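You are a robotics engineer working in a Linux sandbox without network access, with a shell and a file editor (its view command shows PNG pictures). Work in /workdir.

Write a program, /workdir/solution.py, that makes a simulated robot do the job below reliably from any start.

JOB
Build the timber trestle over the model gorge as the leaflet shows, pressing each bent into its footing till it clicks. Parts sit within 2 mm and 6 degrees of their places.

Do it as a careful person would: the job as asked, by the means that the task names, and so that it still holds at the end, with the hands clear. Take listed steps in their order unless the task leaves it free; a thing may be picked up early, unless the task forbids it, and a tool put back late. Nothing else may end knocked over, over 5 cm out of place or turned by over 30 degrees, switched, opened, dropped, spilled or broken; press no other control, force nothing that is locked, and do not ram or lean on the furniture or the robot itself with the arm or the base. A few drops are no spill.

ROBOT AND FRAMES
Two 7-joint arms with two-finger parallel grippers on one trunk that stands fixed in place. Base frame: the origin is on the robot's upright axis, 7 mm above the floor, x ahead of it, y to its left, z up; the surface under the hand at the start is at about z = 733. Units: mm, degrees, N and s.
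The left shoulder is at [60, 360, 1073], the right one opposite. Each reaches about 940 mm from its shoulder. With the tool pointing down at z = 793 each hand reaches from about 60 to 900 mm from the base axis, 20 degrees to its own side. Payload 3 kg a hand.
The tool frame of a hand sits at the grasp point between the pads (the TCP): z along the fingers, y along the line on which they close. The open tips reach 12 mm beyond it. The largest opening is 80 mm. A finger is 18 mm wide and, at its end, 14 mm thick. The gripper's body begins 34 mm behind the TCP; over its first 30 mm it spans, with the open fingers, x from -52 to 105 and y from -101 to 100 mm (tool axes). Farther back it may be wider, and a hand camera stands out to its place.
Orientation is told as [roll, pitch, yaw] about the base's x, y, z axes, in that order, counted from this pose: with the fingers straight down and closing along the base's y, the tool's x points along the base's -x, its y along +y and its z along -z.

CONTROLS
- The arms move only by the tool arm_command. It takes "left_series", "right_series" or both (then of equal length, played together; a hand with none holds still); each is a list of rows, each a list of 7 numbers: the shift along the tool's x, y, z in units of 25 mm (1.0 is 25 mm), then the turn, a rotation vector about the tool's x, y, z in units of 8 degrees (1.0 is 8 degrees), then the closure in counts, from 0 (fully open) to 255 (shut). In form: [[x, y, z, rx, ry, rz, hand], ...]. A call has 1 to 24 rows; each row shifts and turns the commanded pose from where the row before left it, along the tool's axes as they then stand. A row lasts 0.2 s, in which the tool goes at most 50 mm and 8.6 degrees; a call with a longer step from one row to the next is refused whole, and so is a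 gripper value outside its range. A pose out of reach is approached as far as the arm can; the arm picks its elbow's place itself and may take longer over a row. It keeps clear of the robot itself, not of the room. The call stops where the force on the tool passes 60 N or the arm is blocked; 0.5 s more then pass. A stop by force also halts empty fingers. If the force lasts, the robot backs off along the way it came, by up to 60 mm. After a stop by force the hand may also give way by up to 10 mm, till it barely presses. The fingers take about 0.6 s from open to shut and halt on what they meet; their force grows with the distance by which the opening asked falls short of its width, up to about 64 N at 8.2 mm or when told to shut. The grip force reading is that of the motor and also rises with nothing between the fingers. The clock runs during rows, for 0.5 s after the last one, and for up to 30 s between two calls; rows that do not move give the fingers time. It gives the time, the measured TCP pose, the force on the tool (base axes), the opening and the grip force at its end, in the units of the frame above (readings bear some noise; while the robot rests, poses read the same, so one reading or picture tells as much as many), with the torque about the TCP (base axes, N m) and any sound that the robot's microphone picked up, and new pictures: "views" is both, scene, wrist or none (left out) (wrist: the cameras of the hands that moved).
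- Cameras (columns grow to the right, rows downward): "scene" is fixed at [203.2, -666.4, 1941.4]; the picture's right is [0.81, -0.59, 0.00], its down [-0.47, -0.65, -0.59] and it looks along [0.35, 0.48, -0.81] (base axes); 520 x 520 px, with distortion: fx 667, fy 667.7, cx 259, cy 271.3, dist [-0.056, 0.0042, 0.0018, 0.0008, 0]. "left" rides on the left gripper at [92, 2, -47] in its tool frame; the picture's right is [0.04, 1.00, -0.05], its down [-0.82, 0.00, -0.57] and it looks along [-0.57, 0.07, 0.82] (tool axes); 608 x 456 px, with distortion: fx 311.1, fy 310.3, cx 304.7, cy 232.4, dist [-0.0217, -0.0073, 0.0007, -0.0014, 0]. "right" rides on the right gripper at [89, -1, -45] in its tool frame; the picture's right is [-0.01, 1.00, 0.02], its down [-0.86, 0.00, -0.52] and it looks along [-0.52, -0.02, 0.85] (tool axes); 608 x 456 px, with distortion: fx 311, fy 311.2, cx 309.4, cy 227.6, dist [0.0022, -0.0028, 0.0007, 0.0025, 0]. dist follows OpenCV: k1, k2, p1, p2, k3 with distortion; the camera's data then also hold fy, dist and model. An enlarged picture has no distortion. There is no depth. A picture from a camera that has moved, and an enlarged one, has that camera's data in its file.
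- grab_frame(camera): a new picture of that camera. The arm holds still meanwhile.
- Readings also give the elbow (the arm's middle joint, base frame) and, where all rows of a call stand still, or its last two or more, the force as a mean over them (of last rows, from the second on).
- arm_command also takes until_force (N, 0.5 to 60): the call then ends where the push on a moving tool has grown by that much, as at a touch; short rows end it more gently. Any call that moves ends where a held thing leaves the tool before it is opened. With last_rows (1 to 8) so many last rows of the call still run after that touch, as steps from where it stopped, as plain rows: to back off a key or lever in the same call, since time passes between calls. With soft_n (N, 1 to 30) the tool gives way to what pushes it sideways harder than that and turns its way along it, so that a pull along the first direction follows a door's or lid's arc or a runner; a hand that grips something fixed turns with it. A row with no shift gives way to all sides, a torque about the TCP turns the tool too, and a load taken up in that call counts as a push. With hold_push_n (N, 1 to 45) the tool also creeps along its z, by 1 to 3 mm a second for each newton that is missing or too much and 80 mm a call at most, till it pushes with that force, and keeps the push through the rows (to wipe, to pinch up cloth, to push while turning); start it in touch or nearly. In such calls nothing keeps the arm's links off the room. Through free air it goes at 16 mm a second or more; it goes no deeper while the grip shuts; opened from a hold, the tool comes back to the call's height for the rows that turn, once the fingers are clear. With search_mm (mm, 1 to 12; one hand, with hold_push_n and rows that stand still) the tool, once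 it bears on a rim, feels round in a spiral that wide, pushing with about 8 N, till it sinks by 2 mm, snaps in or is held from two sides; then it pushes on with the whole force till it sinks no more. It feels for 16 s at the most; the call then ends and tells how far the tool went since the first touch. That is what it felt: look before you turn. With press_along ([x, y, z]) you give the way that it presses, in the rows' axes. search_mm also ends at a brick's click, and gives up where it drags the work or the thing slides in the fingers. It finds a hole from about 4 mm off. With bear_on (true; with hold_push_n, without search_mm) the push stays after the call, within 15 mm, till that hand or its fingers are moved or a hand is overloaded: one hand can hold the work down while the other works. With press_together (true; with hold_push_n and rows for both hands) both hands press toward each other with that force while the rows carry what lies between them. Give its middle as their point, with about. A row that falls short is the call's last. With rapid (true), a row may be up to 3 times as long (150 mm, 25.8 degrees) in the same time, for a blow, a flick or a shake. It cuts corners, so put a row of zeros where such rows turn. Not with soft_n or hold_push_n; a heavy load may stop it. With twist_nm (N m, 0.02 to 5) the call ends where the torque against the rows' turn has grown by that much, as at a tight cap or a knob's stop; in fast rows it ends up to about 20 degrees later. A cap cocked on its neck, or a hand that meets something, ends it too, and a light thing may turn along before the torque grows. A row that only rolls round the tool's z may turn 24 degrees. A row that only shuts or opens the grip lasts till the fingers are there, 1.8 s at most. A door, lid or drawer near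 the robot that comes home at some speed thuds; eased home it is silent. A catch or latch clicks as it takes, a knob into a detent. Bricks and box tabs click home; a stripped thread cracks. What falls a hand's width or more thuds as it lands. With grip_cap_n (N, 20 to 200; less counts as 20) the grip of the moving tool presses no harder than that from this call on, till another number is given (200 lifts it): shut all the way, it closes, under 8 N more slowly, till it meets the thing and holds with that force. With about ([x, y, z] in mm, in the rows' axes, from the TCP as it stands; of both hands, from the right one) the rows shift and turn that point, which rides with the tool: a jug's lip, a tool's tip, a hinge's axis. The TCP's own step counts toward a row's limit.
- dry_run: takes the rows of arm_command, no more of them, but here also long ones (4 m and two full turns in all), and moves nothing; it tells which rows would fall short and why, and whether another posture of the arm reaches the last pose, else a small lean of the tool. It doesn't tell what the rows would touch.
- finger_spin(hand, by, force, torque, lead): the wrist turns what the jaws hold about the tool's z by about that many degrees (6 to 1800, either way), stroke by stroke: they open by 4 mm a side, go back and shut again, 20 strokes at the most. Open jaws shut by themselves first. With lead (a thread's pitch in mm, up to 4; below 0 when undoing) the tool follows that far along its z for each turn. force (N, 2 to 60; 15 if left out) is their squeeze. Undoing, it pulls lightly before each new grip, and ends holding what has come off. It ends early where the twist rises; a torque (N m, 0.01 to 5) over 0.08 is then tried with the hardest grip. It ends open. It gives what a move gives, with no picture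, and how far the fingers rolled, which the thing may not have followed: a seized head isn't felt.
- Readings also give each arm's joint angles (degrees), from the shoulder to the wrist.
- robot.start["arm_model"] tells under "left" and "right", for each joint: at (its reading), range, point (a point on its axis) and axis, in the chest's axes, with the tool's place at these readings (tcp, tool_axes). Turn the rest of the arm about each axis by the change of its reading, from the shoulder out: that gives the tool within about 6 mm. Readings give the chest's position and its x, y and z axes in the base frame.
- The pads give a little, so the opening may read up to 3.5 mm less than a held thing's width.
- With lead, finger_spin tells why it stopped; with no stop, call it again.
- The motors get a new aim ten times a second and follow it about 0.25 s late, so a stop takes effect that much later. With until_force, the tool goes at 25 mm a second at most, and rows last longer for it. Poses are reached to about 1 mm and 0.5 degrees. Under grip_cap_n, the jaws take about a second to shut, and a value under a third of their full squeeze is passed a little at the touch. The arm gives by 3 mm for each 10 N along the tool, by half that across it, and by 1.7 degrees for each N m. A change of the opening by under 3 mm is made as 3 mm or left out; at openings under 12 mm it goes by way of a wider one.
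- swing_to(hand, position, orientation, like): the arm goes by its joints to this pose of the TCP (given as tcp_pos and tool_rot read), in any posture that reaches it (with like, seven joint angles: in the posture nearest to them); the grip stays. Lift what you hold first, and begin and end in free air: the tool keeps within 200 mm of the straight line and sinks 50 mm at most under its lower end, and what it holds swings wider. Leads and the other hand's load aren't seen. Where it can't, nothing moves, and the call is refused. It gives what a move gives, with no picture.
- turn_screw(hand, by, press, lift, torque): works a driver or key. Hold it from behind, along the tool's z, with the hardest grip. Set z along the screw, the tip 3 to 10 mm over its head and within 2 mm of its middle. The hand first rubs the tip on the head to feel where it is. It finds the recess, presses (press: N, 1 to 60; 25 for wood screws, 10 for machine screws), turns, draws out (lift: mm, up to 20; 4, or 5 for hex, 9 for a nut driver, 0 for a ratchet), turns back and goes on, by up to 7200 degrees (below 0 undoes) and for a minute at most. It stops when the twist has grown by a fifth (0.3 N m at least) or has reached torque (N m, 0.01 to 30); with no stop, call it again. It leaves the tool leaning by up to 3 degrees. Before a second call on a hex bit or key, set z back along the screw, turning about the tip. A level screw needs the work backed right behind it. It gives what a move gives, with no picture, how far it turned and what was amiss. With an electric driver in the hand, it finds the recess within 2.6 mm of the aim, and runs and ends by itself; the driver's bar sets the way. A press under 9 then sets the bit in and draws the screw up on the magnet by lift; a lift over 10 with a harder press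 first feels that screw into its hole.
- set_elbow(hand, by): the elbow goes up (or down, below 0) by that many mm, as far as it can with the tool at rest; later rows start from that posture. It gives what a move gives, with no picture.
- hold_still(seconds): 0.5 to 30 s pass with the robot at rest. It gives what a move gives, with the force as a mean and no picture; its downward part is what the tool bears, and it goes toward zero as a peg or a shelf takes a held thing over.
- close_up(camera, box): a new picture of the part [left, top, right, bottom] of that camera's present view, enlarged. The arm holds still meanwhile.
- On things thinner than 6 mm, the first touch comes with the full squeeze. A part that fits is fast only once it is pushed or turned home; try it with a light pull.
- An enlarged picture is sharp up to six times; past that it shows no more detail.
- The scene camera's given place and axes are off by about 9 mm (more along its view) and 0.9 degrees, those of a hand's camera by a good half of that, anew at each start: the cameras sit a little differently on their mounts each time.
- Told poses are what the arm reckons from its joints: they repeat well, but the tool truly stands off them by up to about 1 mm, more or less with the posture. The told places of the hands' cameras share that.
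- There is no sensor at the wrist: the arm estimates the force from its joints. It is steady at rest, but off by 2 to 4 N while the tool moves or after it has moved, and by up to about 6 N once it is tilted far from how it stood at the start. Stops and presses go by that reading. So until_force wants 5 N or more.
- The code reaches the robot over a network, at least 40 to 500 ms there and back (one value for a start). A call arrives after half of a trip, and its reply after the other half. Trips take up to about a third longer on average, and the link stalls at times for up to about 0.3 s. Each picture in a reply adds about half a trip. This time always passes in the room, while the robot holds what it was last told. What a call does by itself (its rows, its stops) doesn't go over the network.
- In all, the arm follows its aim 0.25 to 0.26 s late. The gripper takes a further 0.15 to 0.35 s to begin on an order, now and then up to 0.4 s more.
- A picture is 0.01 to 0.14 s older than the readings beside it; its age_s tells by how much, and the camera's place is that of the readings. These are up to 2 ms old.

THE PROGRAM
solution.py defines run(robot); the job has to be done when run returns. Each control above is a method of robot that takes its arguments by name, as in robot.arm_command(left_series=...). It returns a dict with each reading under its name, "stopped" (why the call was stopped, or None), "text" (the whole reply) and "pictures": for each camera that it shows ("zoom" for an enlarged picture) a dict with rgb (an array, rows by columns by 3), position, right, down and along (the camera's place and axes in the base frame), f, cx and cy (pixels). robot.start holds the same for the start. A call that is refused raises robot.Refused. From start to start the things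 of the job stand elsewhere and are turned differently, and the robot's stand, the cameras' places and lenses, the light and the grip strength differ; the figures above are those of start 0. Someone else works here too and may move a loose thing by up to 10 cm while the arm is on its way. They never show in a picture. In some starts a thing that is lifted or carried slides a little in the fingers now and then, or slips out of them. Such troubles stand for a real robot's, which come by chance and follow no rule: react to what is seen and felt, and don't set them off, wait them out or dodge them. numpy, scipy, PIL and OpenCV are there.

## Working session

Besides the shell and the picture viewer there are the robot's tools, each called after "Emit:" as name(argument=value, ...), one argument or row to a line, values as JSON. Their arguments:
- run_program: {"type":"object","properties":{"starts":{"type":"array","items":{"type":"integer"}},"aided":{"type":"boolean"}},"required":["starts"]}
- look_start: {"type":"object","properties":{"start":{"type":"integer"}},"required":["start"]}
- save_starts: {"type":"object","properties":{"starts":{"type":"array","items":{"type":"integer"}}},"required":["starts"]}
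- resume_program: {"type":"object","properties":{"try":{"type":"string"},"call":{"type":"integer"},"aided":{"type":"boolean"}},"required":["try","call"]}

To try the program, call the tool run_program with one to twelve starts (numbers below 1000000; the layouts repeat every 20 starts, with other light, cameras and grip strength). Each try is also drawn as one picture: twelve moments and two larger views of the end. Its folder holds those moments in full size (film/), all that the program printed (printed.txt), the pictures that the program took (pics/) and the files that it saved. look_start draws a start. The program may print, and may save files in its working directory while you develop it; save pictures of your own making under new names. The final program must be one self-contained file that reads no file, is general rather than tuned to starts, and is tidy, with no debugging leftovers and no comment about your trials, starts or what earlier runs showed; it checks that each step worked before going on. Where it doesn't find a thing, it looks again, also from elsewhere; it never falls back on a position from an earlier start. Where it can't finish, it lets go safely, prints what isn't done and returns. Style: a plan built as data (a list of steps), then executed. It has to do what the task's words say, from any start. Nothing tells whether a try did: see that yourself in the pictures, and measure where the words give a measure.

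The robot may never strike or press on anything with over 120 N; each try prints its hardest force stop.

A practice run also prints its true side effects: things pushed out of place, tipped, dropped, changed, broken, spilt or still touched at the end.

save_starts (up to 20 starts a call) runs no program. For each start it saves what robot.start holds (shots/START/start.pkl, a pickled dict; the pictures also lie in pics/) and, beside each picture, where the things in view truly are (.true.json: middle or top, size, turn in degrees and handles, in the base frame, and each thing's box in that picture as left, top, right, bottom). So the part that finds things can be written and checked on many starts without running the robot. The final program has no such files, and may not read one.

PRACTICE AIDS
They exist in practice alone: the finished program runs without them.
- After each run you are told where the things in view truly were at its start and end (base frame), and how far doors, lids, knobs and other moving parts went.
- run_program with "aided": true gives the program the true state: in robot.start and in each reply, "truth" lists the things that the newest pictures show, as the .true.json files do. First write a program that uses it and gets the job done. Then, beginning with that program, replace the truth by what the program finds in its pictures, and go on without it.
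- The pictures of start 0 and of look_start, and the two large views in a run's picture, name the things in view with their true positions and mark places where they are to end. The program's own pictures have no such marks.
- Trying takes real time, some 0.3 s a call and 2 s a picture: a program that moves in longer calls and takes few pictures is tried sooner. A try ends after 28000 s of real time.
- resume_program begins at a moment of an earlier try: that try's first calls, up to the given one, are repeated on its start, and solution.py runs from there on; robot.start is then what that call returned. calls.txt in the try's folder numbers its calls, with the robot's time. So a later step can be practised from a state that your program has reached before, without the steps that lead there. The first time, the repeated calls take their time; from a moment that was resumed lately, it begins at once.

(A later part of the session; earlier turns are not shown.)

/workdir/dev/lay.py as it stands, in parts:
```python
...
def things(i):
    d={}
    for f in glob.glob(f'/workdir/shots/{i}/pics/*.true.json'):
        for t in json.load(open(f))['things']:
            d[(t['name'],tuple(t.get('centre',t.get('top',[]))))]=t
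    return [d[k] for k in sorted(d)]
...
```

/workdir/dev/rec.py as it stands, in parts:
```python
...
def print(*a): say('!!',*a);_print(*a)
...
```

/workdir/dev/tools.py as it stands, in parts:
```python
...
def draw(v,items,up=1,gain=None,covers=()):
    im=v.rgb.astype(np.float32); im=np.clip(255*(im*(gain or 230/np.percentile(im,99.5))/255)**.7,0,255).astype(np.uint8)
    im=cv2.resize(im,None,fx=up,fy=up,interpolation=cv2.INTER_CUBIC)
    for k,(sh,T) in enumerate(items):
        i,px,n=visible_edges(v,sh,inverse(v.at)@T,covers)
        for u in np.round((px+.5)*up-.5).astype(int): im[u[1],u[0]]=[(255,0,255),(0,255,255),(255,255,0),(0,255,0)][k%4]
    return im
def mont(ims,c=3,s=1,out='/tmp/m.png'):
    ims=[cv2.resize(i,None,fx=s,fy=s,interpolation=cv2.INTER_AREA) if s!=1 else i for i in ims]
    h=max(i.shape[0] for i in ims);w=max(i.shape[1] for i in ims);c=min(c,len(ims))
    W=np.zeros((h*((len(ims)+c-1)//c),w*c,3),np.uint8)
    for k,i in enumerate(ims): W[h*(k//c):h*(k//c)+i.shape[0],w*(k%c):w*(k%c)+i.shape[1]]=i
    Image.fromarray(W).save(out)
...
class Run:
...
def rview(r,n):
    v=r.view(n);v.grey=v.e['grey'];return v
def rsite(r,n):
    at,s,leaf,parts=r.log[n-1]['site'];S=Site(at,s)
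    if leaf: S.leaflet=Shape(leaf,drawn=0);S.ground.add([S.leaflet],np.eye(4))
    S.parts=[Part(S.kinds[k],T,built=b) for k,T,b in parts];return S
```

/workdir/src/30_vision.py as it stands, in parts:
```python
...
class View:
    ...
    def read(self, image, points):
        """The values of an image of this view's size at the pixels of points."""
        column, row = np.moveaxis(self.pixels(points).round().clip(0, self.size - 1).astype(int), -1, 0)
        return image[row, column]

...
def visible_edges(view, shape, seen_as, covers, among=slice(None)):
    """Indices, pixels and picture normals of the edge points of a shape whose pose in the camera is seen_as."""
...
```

```bash
cd /workdir && head -70 runs/013_start2/log.txt | cut -c1-210; for s in 0 5 7; do head -3 runs/013_start$s/log.txt | grep gorge; done
```

```text
[  1    8]    ** moving in picture (np.float64(0.41116083990952673), np.float64(0.08923154698000853))
[  2   13]    ** moving in picture (np.float64(0.41067518357750393), np.float64(0.07604314123940892))
[  5   24]    ** moving in picture (np.float64(0.3652641254732481), np.float64(0.08360097019168918))
[ 11   47] gorge [663.56 -10.36 754.85] -2.5437319081085663 0.9868644234827161 [0.45, 0.96, 0.96, 0.95, 0.96, 0.97, 0.97, 0.97, 0.97, 0.96, 0.98] [-0.23 -0.62 10.41 -0.26 -0.08 -0.04] [-2.27  1.33  7.48  0.11  
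[ 11   50]    ** moving in picture (np.float64(0.402298501362478), np.float64(0.0930703342069715))
[ 15   63]    ** moving in picture (np.float64(0.371711419638879), np.float64(0.03620950184781741))
[ 18  102]    found track[581, -6, 764]L0:0.62 strin[600, -250, 761]L0:0.83 strin[657, -252, 761]L0:0.84 strin[543, -247, 761]L0:0.84 tall [600, 166, 792]L0:0.73 mediu[707, 220, 785]L0:0.79 mediu[691, 256, 785]
[ 21  131]    found tall [600, 165, 792]L0:0.67 short[600, 245, 774]L0:0.76 platf[538, 121, 764]L0:0.83
[ 21  140] the middle tall bent right price 1.3 from [599.77 165.03 791.89] 0 [-0.23 -0.06 13.56] [ 0.01  0.16 -2.54] 12 to [663.56 -10.36 766.69]
[ 21  144]    ** moving in picture (np.float64(0.39181970486173584), np.float64(0.03104813367748927))
[ 22  144]    pregrasp 50 [-0.71  0.26  0.12  0.2   0.05  0.46] 0.9
[ 22  147]      settle [-0.64  0.6  -0.46  0.18 -0.06  0.03] [-0.57  0.54 -0.41  0.16 -0.05  0.02]
[ 22  148]      settle [ 0.16  0.2   0.14 -0.3   0.23  0.03] [-0.43  0.73 -0.28 -0.11  0.16  0.05]
[ 22  150]      settle [-0.14 -0.5  -0.26  0.18 -0.06  0.03] [-0.55  0.28 -0.51  0.05  0.11  0.07]
[ 22  151]      settle [ 0.06  0.6  -0.56  0.18 -0.06  0.03] [-0.49  0.82 -1.01  0.22  0.06  0.09]
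[ 22  153]    at grasp [-0.25 -0.36 -0.65]
[ 22  154]    closed 6.8 7.9 [0.1 1.  0.5]
[ 23  162]    in hand [-0.43 -0.72 -0.15 -1.38  0.15 -0.22] 0.83 [356]
[ 23  162]    drift [-0.51 -0.07  0.29 -0.03  0.01 -0.  ] 0.96 1582
[ 23  164]      settle [-0.4  -0.02  0.79 -0.42 -0.17 -0.17] [-0.85  0.81 -0.29 -0.16 -0.09 -0.06]
[ 23  166]      settle [ 0.2  -0.12 -0.91  0.19  0.    0.33] [-0.67  0.7  -1.11  0.01 -0.09  0.24]
[ 23  168]      settle [ 0.1  -0.12 -0.51  0.19  0.01 -0.17] [-0.58  0.59 -1.57  0.18 -0.08  0.08]
[ 23  169]    ** moving in picture (np.float64(0.4030798707997777), np.float64(0.12533338743758463))
[ 24  170]    in hand [ 0.85 -0.12  0.26  1.32  0.23 -0.13] 0.77 [358]
[ 24  170]    drift [-0.28  0.03  0.41 -0.02 -0.   -0.01] 0.96 1374
[ 24  174]      settle [-0.34  0.29  0.28 -0.27  0.19  0.19] [-0.89  0.85 -1.32 -0.06  0.09  0.26]
[ 24  177]      settle [ 0.36  0.39 -0.22  0.12 -0.03 -0.2 ] [-0.56  1.2  -1.52  0.05  0.06  0.07]
[ 24  178]      settle [-0.24 -0.31 -0.62  0.02 -0.03 -0.21] [-0.77  0.92 -2.08  0.06  0.04 -0.11]
[ 24  180]      settle [-0.14 -0.21 -0.22  0.02 -0.03  0.29] [-0.89  0.73 -2.28  0.08  0.02  0.15]
[ 25  181]    in hand [ 0.18  0.03  0.13  0.01 -1.05 -0.03] 0.78 [356]
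[ 25  181]    drift [-0.4   0.16  0.1  -0.01  0.   -0.02] 0.97 1381
[ 25  183]      settle [ 0.28  0.27  0.2  -0.17 -0.16 -0.13] [-0.64  0.97 -2.1  -0.08 -0.13  0.03]
[ 25  186]      settle [ 0.28  0.37 -0.    0.05  0.23 -0.14] [-0.39  1.31 -2.1  -0.04  0.08 -0.09]
[ 25  188]      settle [-0.12 -0.33 -0.7  -0.17 -0.16  0.37] [-0.5   1.02 -2.73 -0.19 -0.07  0.24]
[ 25  190]      settle [-0.12  0.17  0.5   0.05  0.23 -0.14] [-0.6   1.17 -2.28 -0.15  0.13  0.11]
[ 26  191]    in hand [ 0.83 -0.01  0.29  0.04  0.43  0.05] 0.73 [360]
[ 26  192]    drift [-0.3   0.09  0.23 -0.03  0.    0.01] 0.95 1361
[ 26  194]      settle [-0.01 -0.22 -0.89  0.06 -0.2  -0.07] [-0.61  0.98 -3.   -0.1  -0.05  0.05]
[ 26  196]      settle [-0.01 -0.12 -0.59  0.06 -0.2  -0.07] [-0.62  0.87 -3.   -0.05 -0.23 -0.01]
[ 27  197]    in hand [0.45 0.   0.12 0.01 1.18 0.02] 0.84 [362]
[ 27  197]    drift [-0.51  0.2   0.38 -0.02 -0.   -0.01] 0.97 1375
[ 27  199]      settle [ 0.66  0.07 -0.51 -0.1   0.13  0.04] [-0.02  0.94 -3.   -0.14 -0.12  0.03]
[ 27  201]      settle [ 0.26  0.27 -1.01 -0.1   0.23  0.04] [ 0.21  1.18 -3.   -0.23  0.08  0.07]
[ 27  202]      settle [-0.84 -0.33 -0.61  0.39 -0.1   0.05] [-0.54  0.88 -3.    0.12 -0.01  0.12]
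[ 27  204]      settle [-0.14  0.07 -1.01 -0.1   0.13  0.04] [-0.66  0.94 -3.    0.02  0.11  0.16]
[ 27  207]    touch [0.34 0.03 4.45] [ 0.1  -0.13 -0.04] [-1.5  0.7  0.7] 0
[ 27  211]      settle [-0.24 -0.33  2.29 -0.09  0.33  0.04] [-0.88  0.65 -0.94 -0.06  0.4   0.19]
[ 27  214]      settle [ 0.16  0.27  0.39  0.07 -0.38  0.05] [-0.73  0.89 -0.59  0.    0.05  0.24]
[ 27  215]      settle [ 0.06  0.37  0.09  0.07 -0.38  0.05] [-0.68  1.22 -0.51  0.07 -0.29  0.28]
[ 27  217]      settle [-0.04  0.17 -0.01 -0.09  0.33  0.04] [-0.71  1.37 -0.52 -0.02  0.    0.32]
[ 28  218]    in hand [ 0.43 -0.02  0.13 -0.08  1.15 -0.01] 0.81 [366]
[ 28  218]    drift [-0.38  0.17  0.29 -0.02  0.   -0.01] 0.94 1353
[ 28  220]      settle [-0.14 -0.06 -0.15  0.1  -0.14 -0.46] [-0.83  1.32 -0.66  0.07 -0.12 -0.1 ]
[ 28  222]      settle [-0.14 -0.06 -0.65  0.1  -0.14  0.04] [-0.96  1.26 -1.24  0.16 -0.24 -0.07]
[ 29  222]    in hand [ 0.41 -0.01  0.14 -0.18  1.19 -0.03] 0.71 [368]
[ 29  222]    drift [-0.36  0.29  0.21 -0.01  0.   -0.02] 0.95 1346
[ 29  224]      settle [ 0.32  0.15  0.13 -0.14  0.29 -0.01] [-0.67  1.4  -1.12  0.03  0.02 -0.07]
[ 29  226]      settle [ 0.12  0.05 -0.67 -0.14  0.29 -0.01] [-0.57  1.44 -1.72 -0.1   0.28 -0.08]
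[ 30  227]    in hand [-0.31 -0.01  0.06  0.06 -0.42 -0.03] 0.75 [367]
[ 30  227]    drift [-0.41  0.14  0.23 -0.03  0.    0.01] 0.95 1353
[ 30  229]      settle [-0.02  0.04  0.3   0.09 -0.   -0.01] [-0.59  1.47 -1.45 -0.02  0.28 -0.09]
[ 31  231]    in hand [ 0.26  0.01  0.12 -0.2   0.82 -0.06] 0.66 [368]
[ 31  231]    drift [-0.24  0.35  0.21 -0.02 -0.   -0.01] 0.96 1330
[ 31  234]      settle [-0.14 -0.37 -0.49  0.07 -0.43  0.42] [-0.71  1.14 -1.9   0.05 -0.1   0.29]
[ 31  235]      settle [ 0.26  0.43  0.41 -0.31 -0.1  -0.1 ] [-0.48  1.53 -1.53 -0.23 -0.2   0.2 ]
[ 31  236]      settle [-0.34  0.03 -0.59  0.3   0.06 -0.06] [-0.79  1.56 -2.07  0.04 -0.14  0.14]
[ 31  238]      settle [ 0.06 -0.27 -0.29 -0.09  0.28 -0.09] [-0.74  1.32 -2.33 -0.04  0.12  0.06]
[ 32  239]    in hand [-0.07  0.12  0.12  0.44  0.21 -0.02] 0.72 [368]
[ 32  239]    drift [-0.29  0.03  0.37 -0.02 -0.   -0.02] 0.96 1331
[ 32  242]    touch [-0.11  0.63  2.56] [-0.34 -0.05  0.08] [-1.1  1.8  1.5] 0
```

```bash
cd /workdir
python3 - <<'EOF'
exec(open('/workdir/dev/tools.py').read())
print([(t['size'],t['foot_top_z']) for t in things(2) if 'gorge' in t['name'] or 'track' in t['name']])
r=Run(2);S=rsite(r,30);I=[]
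for n in (23,27,31):
    v=rview(r,n);k=S.kinds['tall bent'].shape
    T=max([f for f in v.e['fits'] if abs(f[0]-k.radius)<1e-3],key=lambda f:f[2])[1]
    im=draw(v,[],2);i,px,nn=visible_edges(v,k,T,())
    for q in ((px+.5)*2-.5)[::2]: cv2.circle(im,tuple(q.round().astype(int).tolist()),1,(0,255,255),-1)
    I.append(im[:,350:870]);print(v.f)
mont(I,3,1)
EOF
for s in 0 5 7; do grep gorge runs/013_start$s/log.txt|cut -c1-90; done
```

```text
[([295.0, 33.0, 8.0], [764.0, 773.0]), ([296.0, 83.0, 69.0], [756.0, 826.0])]
356.6
356.6
356.6
[ 11   45] gorge [712.77  12.57 745.23] 5.586717950408971 0.9345454364887582 [0.45, 0.93, 
[ 11   45] gorge [721.57  22.59 747.28] -6.258771738155998 0.9788983060372058 [0.45, 0.92,
[ 11   50] gorge [736.09  35.12 754.61] 6.325334865908268 0.9317782546967629 [0.45, 0.91, 
```

View /tmp/m.png

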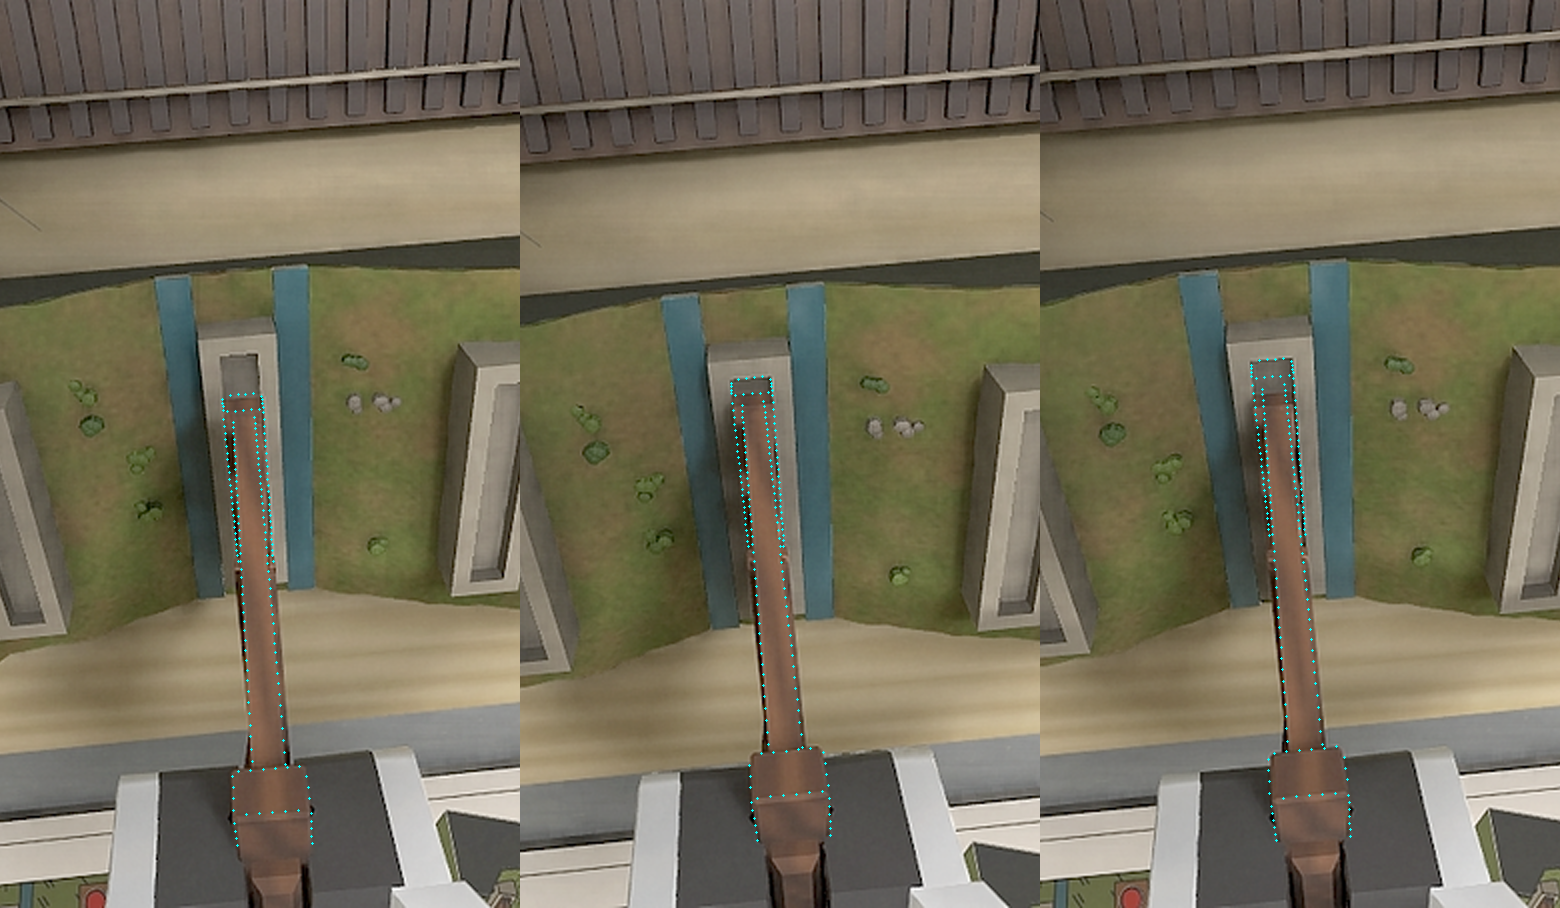

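```bash
cd /workdir; grep -n "search_mm" dev/e*.py dev/xlib.py | cut -c1-200; grep -v "settle\|moving in\|drift\|in hand" runs/013_start0/log.txt | cut -c1-170 | head -48; grep -v "settle\|moving in\|drift\|in hand\|closed\|at grasp" runs/013_start5/log.txt | cut -c1-170 | tail -42
```

```text
dev/e4.py:19:    show(robot.arm_command(left_series=[[0,0,0,0,0,0,255]]*5,hold_push_n=25,search_mm=2))
[ 11   45] gorge [712.77  12.57 745.23] 5.586717950408971 0.9345454364887582 [0.45, 0.93, 0.95, 0.95, 0.96, 0.98, 0.88, 0.93, 0.9, 0.93, 0.88] [-4.15 -5.01 -5.86  0.16  0
[ 18  111]    found track[635, 5, 755]L0:0.64 strin[631, -225, 751]L0:0.85 strin[685, -220, 751]L0:0.82 strin[739, -215, 751]L0:0.86 mediu[713, 300, 774]L0:0.76 tall [621
[ 21  138]    found tall [621, 200, 780]L0:0.72 short[615, 228, 765]L0:0.70
[ 21  141] the middle tall bent left price 1.8 from [620.77 200.12 780.15] 0 [-0.22 -0.01  2.82] [-0.    0.    5.59] 12 to [712.77  12.57 756.44]
[ 22  146]    pregrasp 50 [ 0.23  0.37  0.08  0.14 -0.08  0.03] 0.91
[ 22  153]    at grasp [ 0.02  0.46 -0.9 ]
[ 22  154]    closed 5.9 7.5 [ 1.  -0.6  0.2]
[ 25  179]    touch [0.01 0.25 1.12] [-0.14 -0.41  0.35] [1.1 0.4 0. ] 0
[ 25  182]    press 14 [ 0.81 -0.25  1.12] [-0.14 -0.41  0.35] [1.4 0.6 0.1] 0 5.9
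[ 25  188]    press 32 [ 0.31 -0.55 -0.08] [-0.22 -0.62  0.25] [0.8 2.1 0.5] 1 5.9
[ 28  200]    found mediu[713, 300, 774]L0:0.79 mediu[712, 247, 774]L0:0.75
[ 28  203] the right medium bent left price 3.0 from [713.07 300.27 773.73] 0 [-0.16  0.02 -6.7 ] [-0.    0.05  5.59] 12 to [717.32 -33.94 769.53]
[ 29  208]    pregrasp 50 [-0.1   0.39  0.04  0.12 -0.05 -0.01] 0.9
[ 29  212]    at grasp [-0.3  -0.35  0.2 ]
[ 29  213]    closed 6.2 7.5 [ 1.1 -0.9  0.7]
[ 34  252]    touch [-0.22 -0.12  1.45] [-0.08 -0.19 -0.02] [0.9 0.1 0.9] 0
[ 34  254]    press 14 [-0.42 -0.52  1.45] [-0.08 -0.19 -0.02] [0.2 0.2 0.6] 0 6.2
[ 34  258]    press 32 [ 0.58 -1.52  1.15] [ 0.08 -0.78 -0.01] [-0.3 -0.2  3. ] 0 6.2
[ 34  263]    press 48 [ 3.08 -2.82  0.25] [-0.25 -1.52  0.16] [-0.2  0.9  4.7] 0 6.2
[ 38  294]    ** MOVE left None  [720.  -36.  831.1] [714.96 -32.77 828.51] [-0.61 -0.42  5.45] [ 0.9 -0.3  0.4] 6.2 []
[ 38  295]    ** MOVE left None  [719.8 -35.8 831.1] [714.96 -32.77 828.39] [-0.76 -0.32  5.65] [ 0.3 -0.4  1.2] 6.2 []
[ 38  297]    ** MOVE left None  [719.5 -35.9 830.8] [714.96 -32.77 828.26] [-0.91 -0.23  5.84] [ 0.9  0.5 -0.2] 6.2 []
[ 38  298]    ** MOVE left None  [719.7 -35.9 831.9] [714.96 -32.77 828.41] [-0.69 -0.36  5.59] [ 1.5 -0.4 -0.2] 6.2 []
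[ 39  300]    ** MOVE left None  [719.6 -35.8 831. ] [715.18 -32.32 827.94] [-0.61 -0.6   5.85] [ 1.1  0.4 -0.2] 6.2 []
[ 39  302]    ** MOVE left None  [719.6 -36.  831.7] [715.18 -32.32 827.94] [-0.41 -0.51  5.83] [ 1.3 -0.2  0.1] 6.2 []
[ 39  303]    ** MOVE left None  [719.7 -36.1 831.2] [715.18 -32.32 827.94] [-0.21 -0.43  5.82] [ 0.8  0.7 -0.6] 6.2 []
[ 39  304]    ** MOVE left None  [719.8 -36.  831.6] [715.18 -32.32 827.94] [-0.62 -0.5   5.8 ] [ 0.5  0.7 -0.1] 6.2 []
[ 39  307]    touch [ 1.52 -0.18  0.17] [-0.22 -0.09  0.01] [ 0.7 -0.1  0.2] 0
[ 39  310]    press 14 [ 1.92 -0.78  0.07] [-0.05  0.22  0.02] [ 1.  -0.7 -0.1] 0 6.2
[ 39  315]    press 32 [ 2.82 -2.18 -0.23] [-0.04  0.13  0.02] [0.8 0.  4.1] 0 6.5
[ 39  321]    press 48 [ 6.32 -2.78 -1.53] [-0.48 -0.52  0.1 ] [-3.5  4.3  4.3] 1 6.5
[ 39  324]    ** MOVE left None  [724.5 -37.  823.1] [715.18 -32.32 823.2 ] [-0.62 -0.5   5.8 ] [ 0.6  0.6 -0.4] 12.4 []
[ 39  325]    ** MOVE left None  [723.3 -37.8 871.5] [715.18 -32.32 873.2 ] [-0.62 -0.5   5.8 ] [ 0.9  0.7 -1.1] 12.4 []
[ 39  326] the left medium bent left price 1.8 from [712.46 246.86 773.83] 0 [-0.34 -0.02  3.29] [-0.    0.04  5.59] 12 to [708.22  59.07 769.53]
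[ 39  328]    ** MOVE left None  [721.6 240.2 845.3] [712.43 247.01 849.96] [-0.34 -0.02  3.29] [ 0.8  1.1 -0.7] 79.7 []
[ 40  328]    pregrasp 50 [-0.12 -2.46  0.    0.19  0.01  0.29] 0.73
[ 40  334]    at grasp [ 0.44 -0.35 -0.44]
[ 40  336]    closed 5.9 7.5 [1.6 0.2 0.6]
[ 45  383]    touch [0.29 0.04 4.45] [ 0.13 -0.07  0.04] [0.5 0.2 1.3] 0
[ 47  405]    touch [ 0.44 -0.55  4.13] [ 0.05 -0.1   0.11] [ 1.2 -0.7 -0.3] 0
[ 51  447]    ** MOVE left None  [706.2  58.6 831.4] [710.97  60.01 827.95] [-0.25  2.02  5.44] [0.6 1.  0.9] 5.9 []
[ 51  448]    ** MOVE left None  [706.2  58.6 831.6] [710.97  59.97 827.95] [-0.16  2.24  5.2 ] [0.4 0.2 0.8] 5.9 []
[ 51  449]    ** MOVE left None  [706.1  58.7 831.3] [710.97  59.94 827.95] [-0.14  2.26  5.23] [ 1.2 -0.3 -0.4] 5.9 []
[ 52  454]    ** MOVE left None  [704.9  59.  832.5] [709.72  59.77 828.12] [-0.1   2.42  5.4 ] [ 1.6 -0.2  1.9] 5.9 []
[ 52  456]    ** MOVE left None  [704.1  58.  832.2] [709.72  59.33 828.12] [-0.31  2.35  5.56] [0.2 0.7 0.7] 5.9 []
[ 52  457]    ** MOVE left None  [704.8  58.8 832.7] [709.72  59.8  828.12] [-0.34  2.4   5.45] [2.1 0.8 0.2] 5.9 []
[ 52  458]    ** MOVE left None  [705.5  58.3 832.7] [709.72  59.54 828.12] [-0.36  2.44  5.34] [ 1.7 -0.3 -0.6] 5.9 []
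[ 52  461]    touch [-1.52 -0.62  4.49] [ 0.16 -0.24  0.22] [ 1.1  0.  -0.1] 0
[145 1455] the right short bent left price 6.1 from [673.8  250.08 767.5 ] 0 [ -1.32  -4.82 -13.44] [-0.54 -4.89 -6.26] 8 to [710.9  -74.71 792.31]
[146 1457]    pregrasp 50 [ 1.55 -0.64  0.19  0.14 -0.01  0.32] 0.85
[149 1483]    touch [-0.13  0.18  1.63] [-0.04 -0.09 -0.02] [ 2.5 -0.8  0.6] 0
[149 1486]    press 14 [-0.23 -0.12  1.63] [-0.14 -0.07 -0.03] [ 1.7 -2.1  0.9] 0 6.8
[149 1491]    press 32 [ 0.07 -0.32  0.33] [-0.25 -0.16  0.06] [1.5 0.  0.9] 1 6.8
[149 1495] the left short bent left price 4.5 from [663.59 281.99 767.51] 0 [ 0.36 -4.99  7.16] [-0.53 -4.8  -6.26] 12 to [732.24 119.9  792.31]
[150 1497]    pregrasp 50 [ 1.86 -0.56  0.16  0.09 -0.    0.06] 0.88
[152 1517]    touch [-0.03  0.15  3.47] [ 0.03  0.36 -0.  ] [ 1.3 -2.   0.8] 0
[152 1520]    press 14 [ 0.67  0.05 -0.33] [-0.01 -0.03 -0.  ] [ 0.1 -1.4  2.3] 1 6.9
[155 1536]    found abutm[775, -273, 756]L0:0.86
[155 1539] the left abutment right price 30.0 from [ 775.4  -273.11  756.11] 0 [-28.85  -8.22 105.43] [ -3.28 -29.89 173.74] 12 to [736.4  157.85 811.89]
[156 1541]    pregrasp 50 [ 0.56 -0.44  0.17  0.5   0.19  0.28] 0.77
[161 1585]    touch [ 1.3  -0.25  4.59] [-0.1  -0.43  0.16] [ 0.5 -0.7  0. ] 0
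[162 1596]    touch [-0.37  0.26  5.26] [ 0.1  -0.54  0.06] [-1.  -0.2 -0.3] 0
[167 1635]    touch [ 2.24 -0.44  1.71] [-0.13  0.1   0.32] [-0.4 -0.8 -1.3] 0
[167 1638]    press 14 [ 2.34 -0.44  1.61] [-0.19  0.31  0.17] [ 1.3 -1.1 -0.8] 0 19.1
[167 1649]    ** MOVE left None  [ 497.9  186.2 1048.8] [ 497.94  187.66 1046.71] [ -6.27 -22.17  -5.18] [ 2.3 -1.3  2.7] 80.0 []
[169 1652]    check [-0.01 -0.08 -0.08  0.62  0.57  0.06  0.23  0.2  -0.27  0.05] 0.79 0.11 0.8
[169 1656]    ** MOVE right None  [ 670.8 -292.1  961.2] [ 667.12 -291.86  962.19] [  2.34   3.28 -32.68] [ 1.3 -0.8  0.7] 80.0 []
[172 1663]    found abutm[704, -315, 743]L0:0.80
[172 1665] the right abutment right price 5.5 from [ 703.67 -315.43  743.12] 0 [  0.08  -0.23 109.97] [ 0.02  0.21 -6.26] 12 to [ 706.73 -112.66  811.89]
[173 1667]    pregrasp 50 [ 0.52 -0.19 -0.02 -0.61 -0.13  0.17] 0.83
[175 1689]    touch [ 0.02 -0.07  0.73] [ 0.05  0.26 -0.03] [ 1.2 -1.6  1.9] 0
[175 1692]    press 14 [0.32 0.13 0.63] [-0.04  0.37 -0.03] [ 1.4 -1.4  2.3] 0 18.9
[177 1699]    check [-0.   -0.05 -0.32 -0.81  0.48  0.08 -0.13  0.13  0.34  0.28] 0.8 0.32 0.9
[180 1707]    found strin[644, -211, 753]L0:0.95 strin[588, -205, 753]L0:0.94
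[180 1713] the left stringer left price 15.7 from [ 587.72 -204.5   753.3 ] 0 [ -0.02  -0.14 -96.21] [  0.01  -0.   -96.26] 12 to [732.24 119.9  829.51]
[180 1716]    ** MOVE left None  [ 588.6 -179.7  810.4] [ 590.34 -180.17  812.82] [ -0.02  -0.14 -96.21] [ 2.   0.3 -0.2] 80.0 []
[181 1717]    pregrasp 50 [ 0.07 -0.6   0.06  0.13 -0.05 -0.03] 0.92
[183 1739]    touch [ 0.42 -0.3   0.49] [-0.18  0.05 -0.39] [ 0.5 -0.5  0.6] 0
[183 1741]    press 14 [ 0.72 -0.4   0.49] [-0.18  0.05 -0.39] [-0.7 -1.6 -0.7] 0 24.1
[185 1748]    check [-0.13  0.09  0.4  -0.14 -0.06 -0.29  0.18  0.19 -0.04 -0.01] 0.84 0.43 0.3
[185 1751] the middle stringer right price 13.7 from [ 644.31 -210.67  753.18] 0 [-0.04 -0.32 83.73] [-0.03  0.   83.74] 12 to [721.57  22.59 829.51]
[186 1754]    pregrasp 50 [-0.15 -0.28  0.26  0.02  0.02  0.03] 0.96
[189 1776]    touch [0.12 0.22 0.39] [-0.11 -0.27 -0.07] [ 1.3 -1.8  0.7] 0
[189 1779]    press 14 [0.12 0.32 0.39] [-0.1  -0.17 -0.07] [ 1.8 -1.2  1.6] 0 24.3
[191 1787]    check [ 0.34  0.03  0.42 -0.09 -0.16 -0.1   0.23  0.02  0.01  0.06] 0.91 0.54 0.2
[194 1796]    found strin[701, -217, 753]L0:0.94
[194 1798] the right stringer right price 13.2 from [ 700.72 -216.83  753.25] 0 [-0.02 -0.18 83.75] [-0.05  0.01 83.74] 12 to [710.9  -74.71 829.51]
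[195 1800]    pregrasp 50 [-0.09 -0.4   0.22 -0.02  0.02  0.02] 0.97
[195 1800] !! Stopped, as DEV TIME LIMIT. Not built in: the right stringer, the middle track, the left platform, the right platform.
[195 1802] cpu 206.359772342
```

```bash
cd /workdir
sed -n 10,26p dev/e4.py | cut -c1-200; cut -c1-220 runs/007_start2/printed.txt | tail -14;  cut -c1-200 runs/008_start2/printed.txt | tail -6; grep -n "until_force" runs/013_start0/calls.txt | cut -c1-170 | head -12
```

```text
    x.shot('in0',h,[0,0,608,456])
    G=np.array([663.4,-10.2,772.4+72*s])
    x.move(h,[G[0],G[1],top+85],[0,0,-2.5])
    x.move(h,G+[0,0,15],[0,0,-2.5],step=15);show(x.move(h,G+[0,0,10],[0,0,-2.5]))
    for i in range(7): show(robot.arm_command(left_series=[[0,0,1/25,0,0,0,255]]))
    x.shot('in1',h,[0,0,608,456]); x.zoom('in2',h,G-[0,0,30],110); x.zoom('in3',h,G-[10,0,70],70)
    x.aim('right',G-[0,0,45],330,[0,-20,75]); x.zoom('side','right',G-[0,0,40],130)
    show(robot.arm_command(left_series=[[0,0,1/25,0,0,0,255]]*9,until_force=6))
    x.zoom('side1','right',G-[0,0,55],80)
    show(robot.arm_command(left_series=[[0,0,0,0,0,0,255]]*5,hold_push_n=25,search_mm=2))
    x.zoom('side2','right',G-[0,0,55],80)
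    show(robot.arm_command(left_series=[[0,0,0,0,0,0,255]]*8,hold_push_n=42))
    x.zoom('side3','right',G-[0,0,55],80)
    show(robot.arm_command(left_series=[[0,0,0,0,0,0,180]]*3))
    show(robot.arm_command(left_series=[[0,0,-.5,0,0,0,180]]*3))
    x.zoom('side4','right',G-[0,0,40],130)
   None [599.5, 165.6, 911.8] [0.3, 0.0, 14.2] F [-0.6, 0.1, 0.6] 6.8 45.6 []
   None [663.3, -10.9, 852.2] [0.2, 0.2, -2.9] F [-1.1, 1.0, 1.7] 6.8 45.7 []
   None [663.4, -11.0, 851.4] [0.2, 0.2, -2.9] F [-0.5, -0.7, 0.8] 6.8 46.4 []
   None [663.6, -10.8, 850.2] [0.2, 0.2, -2.9] F [-0.3, -0.4, 0.5] 6.8 46.3 []
   None [663.4, -10.7, 849.3] [0.2, 0.2, -2.9] F [-1.7, 0.0, 1.1] 6.8 46.0 []
   None [663.2, -10.6, 848.2] [0.2, 0.2, -2.9] F [-1.8, 0.0, 1.4] 6.8 46.1 []
   None [663.3, -10.7, 847.1] [0.2, 0.2, -2.9] F [-1.2, -0.6, 2.1] 6.8 45.5 []
   None [663.2, -10.7, 846.3] [0.2, 0.2, -2.9] F [-0.4, 0.5, 1.5] 6.8 45.6 []
   None [663.4, -10.7, 845.3] [0.2, 0.2, -2.9] F [-0.1, 0.2, 1.8] 6.8 45.4 []
   stopped in row 7 (left hand): the force on the tool changed by as much as was asked; the commanded pose now lies on the row's line, as far along as the tool got [663.6, -10.8, 839.9] [0.2, 0.1, -2.9] F [1.3, 1.0, 2.1]
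   None [662.8, -9.9, 839.1] [-0.1, -0.3, -3.6] F [3.2, -2.4, 9.1] 6.8 46.0 ['the left tool went since the first touch: [-1.2, 1.1, -0.6]']
   None [664.0, -11.1, 837.6] [-0.3, -0.8, -2.5] F [-7.4, 5.3, 41.1] 6.8 45.4 ['heard: snap']
   None [664.5, -11.5, 837.6] [-0.3, -0.9, -2.6] F [-1.1, 1.2, 1.3] 23.9 0.0 []
   None [661.0, -7.9, 851.0] [0.3, 0.4, -2.5] F [0.4, -0.7, 1.3] 23.9 0.1 []
-10.0 [ 0.1 -1.  -2.6] [0.1, 0.0, -2.8] [-1.4, 2.6, 13.9] None None
-11.0 [ 0.2 -1.  -2.6] [0.0, 0.0, -2.8] [-2.6, 3.2, 17.5] None None
-12.0 [ 0.3 -1.1 -2.6] [0.0, 0.1, -2.8] [-3.6, 2.5, 19.0] None None
-13.0 [ 0.4 -1.1 -2.6] [0.0, 0.1, -2.8] [-3.5, 2.4, 19.0] None None
-14.0 [ 0.5 -1.2 -2.7] [0.0, 0.1, -2.8] [-4.1, 2.5, 20.8] None None
-15.0 [ 0.8 -1.7 -2.8] [-0.1, 0.1, -2.8] [-4.3, 2.7, 21.6] None None
```

```bash
cd /workdir && grep -n "stopped\|force\|snap" runs/013_start0/calls.txt | cut -c1-150 | head -12; sed -n '1,3p' runs/013_start0/calls.txt | cut -c1-200; awk '/close_up/{n++} n==34' runs/013_start0/calls.txt | cut -c1-160
```

```text
1 0.1 s dry_run
2 2.5 s arm_command
3 5.3 s arm_command
138 268.3 s close_up
139 272.3 s arm_command
140 274.8 s arm_command
141 276.7 s arm_command
142 279.6 s arm_command
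143 283.4 s arm_command
144 285.0 s arm_command
145 286.9 s arm_command
146 289.1 s arm_command
147 291.1 s arm_command
148 293.1 s arm_command
```

```bash
cd /workdir && cat > dev/p0.py <<'EOF'
import numpy as np
np.set_printoptions(precision=1,suppress=True)
class P:
    def __init__(s,robot,h='left'):
        s.r=robot;s.h=h;s.p0=np.array(robot.start[h+'_tcp_pos']);s.r0=np.array(robot.start[h+'_tool_rot']);s.base={l.split(':')[0] for l in robot.start['text'].splitlines() if not l.startswith(('stop','heard'))}
    def show(s,tag,x):
        print(tag,np.array(x[s.h+'_tcp_pos'])-s.p0,np.array(x[s.h+'_tool_rot'])-s.r0,'F',np.array(x[s.h+'_force']),x[s.h+'_width'],[l[:230] for l in x['text'].splitlines() if l.split(':')[0] not in s.base and 'mean' not in l]);return x
    def c(s,tag,d,n=1,g=255,**k): return s.show(tag,s.r.arm_command(**{s.h+'_series':[[*(np.array(d)/25).tolist(),0,0,0,g]]*n},**k))
EOF
cat dev/p0.py - > solution.py <<'EOF'
def run(robot):
    p=P(robot);print(robot.start['stopped'])
    p.c('still',(0,0,0),2)
    p.c('push45',(0,0,0),10,hold_push_n=45)
    p.c('still',(0,0,0),2)
    for i in range(5): p.c('up8',(0,0,-4),2)
    p.c('still',(0,0,0),3)
EOF
```

```text
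(no output)
```

Emit:
resume_program(
  try="013_start0",
  call=139,
)

```text
start 0: the program ran to its end; ended at 283 s after 9 calls; force stops 0; side effects: tr bent3 is still touched; picture: runs/014_start0/film.png
truly, at the start (base frame, mm): stone abutment middle [792.0, -232.0, 755.0], turned -142.0 degrees; fire barrel platform middle [490.0, -77.0, 742.0], turned -86.0 degrees; stone abutment middle [872.0, -280.0, 742.0], turned -152.0 degrees; fire barrel platform middle [536.0, -210.0, 742.0], turned -104.0 degrees; stringer span middle [631.0, -225.0, 752.0], turned -84.0 degrees; stringer span middle [685.0, -220.0, 752.0], turned -84.0 degrees; stringer span middle [739.0, -215.0, 752.0], turned -84.0 degrees; bridge track middle [635.0, 5.0, 758.0], turned -84.0 degrees; short trestle bent middle [598.0, 295.0, 765.0], turned 85.0 degrees; medium trestle bent middle [712.0, 248.0, 775.0], turned 93.0 degrees; tall trestle bent middle [621.0, 201.0, 781.0], turned 93.0 degrees; medium trestle bent middle [713.0, 301.0, 775.0], turned 83.0 degrees; short trestle bent middle [615.0, 228.0, 765.0], turned 96.0 degrees; model gorge middle [713.0, 13.0, 779.0], turned -84.0 degrees; trestle board middle [692.0, 11.0, 743.0], turned -84.0 degrees
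truly, at the end (base frame, mm): stone abutment middle [797.0, -233.0, 755.0], turned -142.0 degrees; fire barrel platform middle [490.0, -77.0, 742.0], turned -86.0 degrees; stone abutment middle [872.0, -280.0, 742.0], turned -152.0 degrees; fire barrel platform middle [536.0, -210.0, 742.0], turned -104.0 degrees; stringer span middle [636.0, -227.0, 752.0], turned -84.0 degrees; stringer span middle [690.0, -222.0, 752.0], turned -84.0 degrees; stringer span middle [744.0, -216.0, 752.0], turned -84.0 degrees; bridge track middle [639.0, 3.0, 758.0], turned -84.0 degrees; short trestle bent middle [602.0, 293.0, 765.0], turned 85.0 degrees; medium trestle bent middle [716.0, 246.0, 775.0], turned 94.0 degrees; tall trestle bent middle [717.0, 12.0, 793.0], turned 96.0 degrees; medium trestle bent middle [720.0, -34.0, 812.0], turned 95.0 degrees; short trestle bent middle [619.0, 227.0, 765.0], turned 96.0 degrees; model gorge middle [717.0, 12.0, 779.0], turned -84.0 degrees; trestle board middle [697.0, 9.0, 743.0], turned -84.0 degrees; trestle leaflet middle [942.0, -10.0, 858.0], turned -86.0 degrees
None
still [0.  0.  0.1] [0. 0. 0.] F [ 0.5 -0.4 -0.2] 6.2 []
push45 [ 4.  -4.1 -5.6] [-0.4 -1.6  0.2] F [-14.2   4.5  44.5] 6.5 []
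still [ 4.  -4.2 -5.7] [-0.5 -1.6  0.1] F [-13.9   4.4  44.4] 6.5 []
up8 [ 4.  -3.2 -6. ] [-0.4 -1.5  0.1] F [-5.7  0.8 32. ] 6.2 []
up8 [ 3.8 -2.1 -6.2] [-0.3 -1.   0.1] F [-1.8  0.2 19. ] 6.2 []
up8 [ 2.3 -1.2 -6.3] [-0.2 -0.6  0.1] F [ 4.1 -2.1  5.6] 6.2 []
up8 [ 0.  -0.3 -2.7] [0.3 0.  0.1] F [1.6 0.4 0.8] 6.2 []
up8 [-0.4 -0.3  5.4] [ 0.2 -0.1  0.1] F [ 1.7  0.5 -0.1] 6.2 []
still [-0.5 -0.3  5.2] [ 0.2 -0.1  0.1] F [1.5 0.5 0. ] 6.2 []
```

```bash
cd /workdir && cat dev/p0.py - > solution.py <<'EOF'
def run(robot):
    p=P(robot);x=p.c('still',(0,0,0),1);F0=np.array(x['left_force']);a=np.radians(p.r0[2])
    R=np.array([[np.cos(a),-np.sin(a),0],[np.sin(a),np.cos(a),0],[0,0,1]])@np.diag([-1,1,-1])
    u=np.array([60,360,0])-p.p0*(1,1,0);u/=np.linalg.norm(u);tot=np.zeros(3)
    for i in range(10):
        F=np.array(x['left_force'])-F0
        if F[2]>46 or 'heard' in x['text']: break
        d=3.5*(np.array([0,0,-1])+.35*u)+F*(1,1,0)/3;tot+=d
        x=p.c(f'{tot}',R.T@d/2,2)
    p.c('back',R.T@-tot/4,4)
    p.c('open',(0,0,0),3,g=215)
    p.c('up',(0,0,-5),4,g=215)
EOF
```

```text
(no output)
```

Emit:
resume_program(
  try="013_start0",
  call=139,
)

```text
start 0: the program ran to its end; ended at 287 s after 14 calls; force stops 0; side effects: the hand isn't clear of tr bent3; picture: runs/015_start0/film.png
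truly, at the start (base frame, mm): stone abutment middle [792.0, -232.0, 755.0], turned -142.0 degrees; fire barrel platform middle [490.0, -77.0, 742.0], turned -86.0 degrees; stone abutment middle [872.0, -280.0, 742.0], turned -152.0 degrees; fire barrel platform middle [536.0, -210.0, 742.0], turned -104.0 degrees; stringer span middle [631.0, -225.0, 752.0], turned -84.0 degrees; stringer span middle [685.0, -220.0, 752.0], turned -84.0 degrees; stringer span middle [739.0, -215.0, 752.0], turned -84.0 degrees; bridge track middle [635.0, 5.0, 758.0], turned -84.0 degrees; short trestle bent middle [598.0, 295.0, 765.0], turned 85.0 degrees; medium trestle bent middle [712.0, 248.0, 775.0], turned 93.0 degrees; tall trestle bent middle [621.0, 201.0, 781.0], turned 93.0 degrees; medium trestle bent middle [713.0, 301.0, 775.0], turned 83.0 degrees; short trestle bent middle [615.0, 228.0, 765.0], turned 96.0 degrees; model gorge middle [713.0, 13.0, 779.0], turned -84.0 degrees; trestle board middle [692.0, 11.0, 743.0], turned -84.0 degrees
truly, at the end (base frame, mm): stone abutment middle [792.0, -232.0, 755.0], turned -142.0 degrees; fire barrel platform middle [490.0, -77.0, 742.0], turned -86.0 degrees; stone abutment middle [872.0, -280.0, 742.0], turned -152.0 degrees; fire barrel platform middle [536.0, -210.0, 742.0], turned -104.0 degrees; stringer span middle [631.0, -225.0, 752.0], turned -84.0 degrees; stringer span middle [685.0, -220.0, 752.0], turned -84.0 degrees; stringer span middle [739.0, -215.0, 752.0], turned -84.0 degrees; bridge track middle [635.0, 5.0, 758.0], turned -84.0 degrees; medium trestle bent middle [712.0, 248.0, 775.0], turned 93.0 degrees; tall trestle bent middle [713.0, 13.0, 793.0], turned 96.0 degrees; medium trestle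 bent middle [719.0, -34.0, 801.0], turned 96.0 degrees; model gorge middle [713.0, 13.0, 779.0], turned -84.0 degrees; trestle board middle [692.0, 11.0, 743.0], turned -84.0 degrees; trestle leaflet middle [942.0, -10.0, 858.0], turned -86.0 degrees
still [0.  0.  0.1] [0. 0. 0.] F [ 0.6 -0.2  0. ] 6.2 []
[-1.1  0.6 -3.5] [-0.8  0.1 -3.2] [-0.1  0.   0.1] F [ 0.5 -0.8  1.4] 6.2 []
[-2.1  1.1 -7. ] [-1.9  0.4 -5.2] [-0.3 -0.2  0.1] F [ 0.9 -2.1  4.5] 6.2 []
[ -3.1   1.1 -10.5] [-2.1  0.3 -5.2] [-0.2 -0.4  0.1] F [-0.2 -0.5  9.2] 6.2 []
[ -4.4   1.6 -14. ] [-2.4  0.2 -5.2] [-0.3 -0.8  0.1] F [-0.5 -0.4 14.2] 6.2 []
[ -5.8   2.1 -17.5] [-2.7  0.2 -5.3] [-0.3 -1.1  0.1] F [-2.4  0.1 20.2] 6.2 []
[ -7.9   2.9 -21. ] [-3.3  0.5 -5.7] [-0.7 -1.2  0.1] F [ 0.7 -1.6 23.6] 6.2 []
[ -8.9   3.  -24.5] [-3.3  0.4 -5.8] [-0.7 -1.1  0.1] F [-0.7 -0.4 29.3] 6.2 []
[-10.4   3.6 -28. ] [-3.4  0.7 -5.8] [-0.9 -1.1  0.1] F [ 4.  -1.  34.1] 6.2 []
[-10.3   4.  -31.5] [-3.4  0.6 -5.8] [-0.9 -1.2  0.2] F [ 0.3 -0.5 40.3] 6.2 []
[-11.5   4.5 -35. ] [-3.3  0.3 -5.9] [-1.1 -1.3  0.1] F [ 1.6 -1.4 43.4] 6.2 []
back [-0.2  0.  -0.9] [0.  0.  0.1] F [ 0.9  0.2 -0.9] 6.2 []
open [-0.3 -0.1 -0.8] [0. 0. 0.] F [ 0.9  0.3 -0.4] 12.4 []
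up [-1.7 -0.8 19.1] [0. 0. 0.] F [ 0.5 -0.5 -0.6] 12.4 []
```

```bash
cd /workdir && cat dev/p0.py - > solution.py <<'EOF'
def run(robot):
    p=P(robot);x=p.c('still',(0,0,0),1);F0=np.array(x['left_force']);a=np.radians(p.r0[2])
    R=np.array([[np.cos(a),-np.sin(a),0],[np.sin(a),np.cos(a),0],[0,0,1]])@np.diag([-1,1,-1])
    u=np.array([60,360,0])-p.p0*(1,1,0);u/=np.linalg.norm(u);tot=np.zeros(3)
    x=p.c('touch',(0,0,1),12,until_force=6)
    p.c('open',(0,0,0),3,g=215)
    p.c('up',(0,0,-5),4,g=215)
    p.c('shut',(0,0,0),3)
    x=p.c('touch',(0,0,1),16,until_force=6)
    for i in range(12):
        F=np.array(x['left_force'])-F0
        if F[2]>51 or 'heard' in x['text']: break
        d=3.5*(np.array([0,0,-1])+.35*u)+F*(1,1,0)/4;tot+=d
        x=p.c(f'{tot}',R.T@d/2,2)
    p.c('back',R.T@-tot/4,4)
    p.c('up',(0,0,-10),4)
EOF
```

```text
(no output)
```

Emit:
resume_program(
  try="013_start0",
  call=139,
)

```text
start 0: the program ran to its end; ended at 296 s after 18 calls; force stops 0; side effects: none; picture: runs/016_start0/film.png
truly, at the start (base frame, mm): stone abutment middle [792.0, -232.0, 755.0], turned -142.0 degrees; fire barrel platform middle [490.0, -77.0, 742.0], turned -86.0 degrees; stone abutment middle [872.0, -280.0, 742.0], turned -152.0 degrees; fire barrel platform middle [536.0, -210.0, 742.0], turned -104.0 degrees; stringer span middle [631.0, -225.0, 752.0], turned -84.0 degrees; stringer span middle [685.0, -220.0, 752.0], turned -84.0 degrees; stringer span middle [739.0, -215.0, 752.0], turned -84.0 degrees; bridge track middle [635.0, 5.0, 758.0], turned -84.0 degrees; short trestle bent middle [598.0, 295.0, 765.0], turned 85.0 degrees; medium trestle bent middle [712.0, 248.0, 775.0], turned 93.0 degrees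; tall trestle bent middle [621.0, 201.0, 781.0], turned 93.0 degrees; medium trestle bent middle [713.0, 301.0, 775.0], turned 83.0 degrees; short trestle bent middle [615.0, 228.0, 765.0], turned 96.0 degrees; model gorge middle [713.0, 13.0, 779.0], turned -84.0 degrees; trestle board middle [692.0, 11.0, 743.0], turned -84.0 degrees
truly, at the end (base frame, mm): stone abutment middle [792.0, -232.0, 755.0], turned -142.0 degrees; fire barrel platform middle [490.0, -77.0, 742.0], turned -86.0 degrees; stone abutment middle [872.0, -280.0, 742.0], turned -152.0 degrees; fire barrel platform middle [536.0, -210.0, 742.0], turned -104.0 degrees; stringer span middle [631.0, -225.0, 752.0], turned -84.0 degrees; stringer span middle [685.0, -220.0, 752.0], turned -84.0 degrees; stringer span middle [739.0, -215.0, 752.0], turned -84.0 degrees; bridge track middle [635.0, 5.0, 758.0], turned -84.0 degrees; short trestle bent middle [598.0, 295.0, 765.0], turned 85.0 degrees; medium trestle bent middle [712.0, 247.0, 775.0], turned 93.0 degrees; tall trestle bent middle [713.0, 13.0, 793.0], turned 96.0 degrees; medium trestle bent middle [720.0, -34.0, 801.0], turned 96.0 degrees; short trestle bent middle [615.0, 228.0, 765.0], turned 96.0 degrees; model gorge middle [713.0, 13.0, 779.0], turned -84.0 degrees; trestle board middle [692.0, 11.0, 743.0], turned -84.0 degrees; trestle leaflet middle [942.0, -10.0, 858.0], turned -86.0 degrees
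still [0.  0.  0.1] [0. 0. 0.] F [ 0.6 -0.2  0. ] 6.2 []
touch [-0.2 -0.4 -4.8] [0. 0. 0.] F [0.4 0.2 0.5] 6.2 ["stopped in row 10 (left hand): the force on the tool changed by as much as was asked; the commanded pose now lies on the row's line, as far along as the tool got"]
open [-0.2 -0.4 -4.9] [0. 0. 0.] F [0.4 0.2 0.2] 12.4 []
up [-0.6 -0.3 14.9] [0. 0. 0.] F [0.6 0.1 0. ] 12.4 []
shut [-1.4 -0.4 15.3] [0.  0.  0.1] F [ 0.1  0.4 -0.3] 0.0 []
touch [-0.6 -0.4  8.1] [0.  0.  0.1] F [1.8 0.6 0.6] 0.0 ["stopped in row 12 (left hand): the force on the tool changed by as much as was asked; the commanded pose now lies on the row's line, as far along as the tool got"]
[-0.8  0.8 -3.5] [-0.7 -0.2  7.8] [-0.2 -0.3  0.1] F [ 2.2 -0.3  6.6] 0.0 []
[-1.4  1.4 -7. ] [-0.7 -0.2  7.7] [-0.3 -0.5  0.1] F [ 2.5 -0.2 11. ] 0.0 []
[ -2.    2.1 -10.5] [-0.7 -0.4  7.6] [-0.4 -0.7  0. ] F [-2.2  0.7 17.6] 0.0 []
[ -3.7   2.9 -14. ] [-0.8  0.1  7.6] [-0.5 -1.   0. ] F [ 0.4 -0.5 20.9] 0.0 []
[ -4.8   3.5 -17.5] [-0.6  0.   7.2] [-0.6 -1.3  0. ] F [ 1.4 -0.1 26.3] 0.0 []
[ -5.7   4.1 -21. ] [-0.7  0.4  7.1] [-0.8 -1.4  0. ] F [ 0.8 -1.1 31.2] 0.0 []
[ -6.7   4.5 -24.5] [-0.7  0.2  7.1] [-0.9 -1.5  0. ] F [ 1.  -1.6 36.6] 0.0 []
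[ -7.6   4.8 -28. ] [-0.7  0.1  7.1] [-1.  -1.7  0. ] F [ 2.6 -1.2 41.7] 0.0 []
[ -8.2   5.2 -31.5] [-0.7  0.1  7. ] [-1.1 -1.7  0. ] F [ 0.1  0.4 46.9] 0.0 []
[ -9.4   6.  -35. ] [-0.8  0.1  7. ] [-1.2 -1.9  0. ] F [ 0.1  0.3 52.2] 0.0 []
back [-0.4 -0.5  7.6] [-0.1 -0.1  0. ] F [ 0.  -1.   2.5] 0.0 []
up [-3.2 -1.3 46.1] [0. 0. 0.] F [ 0.8 -0.3 -1.2] 0.0 []
```

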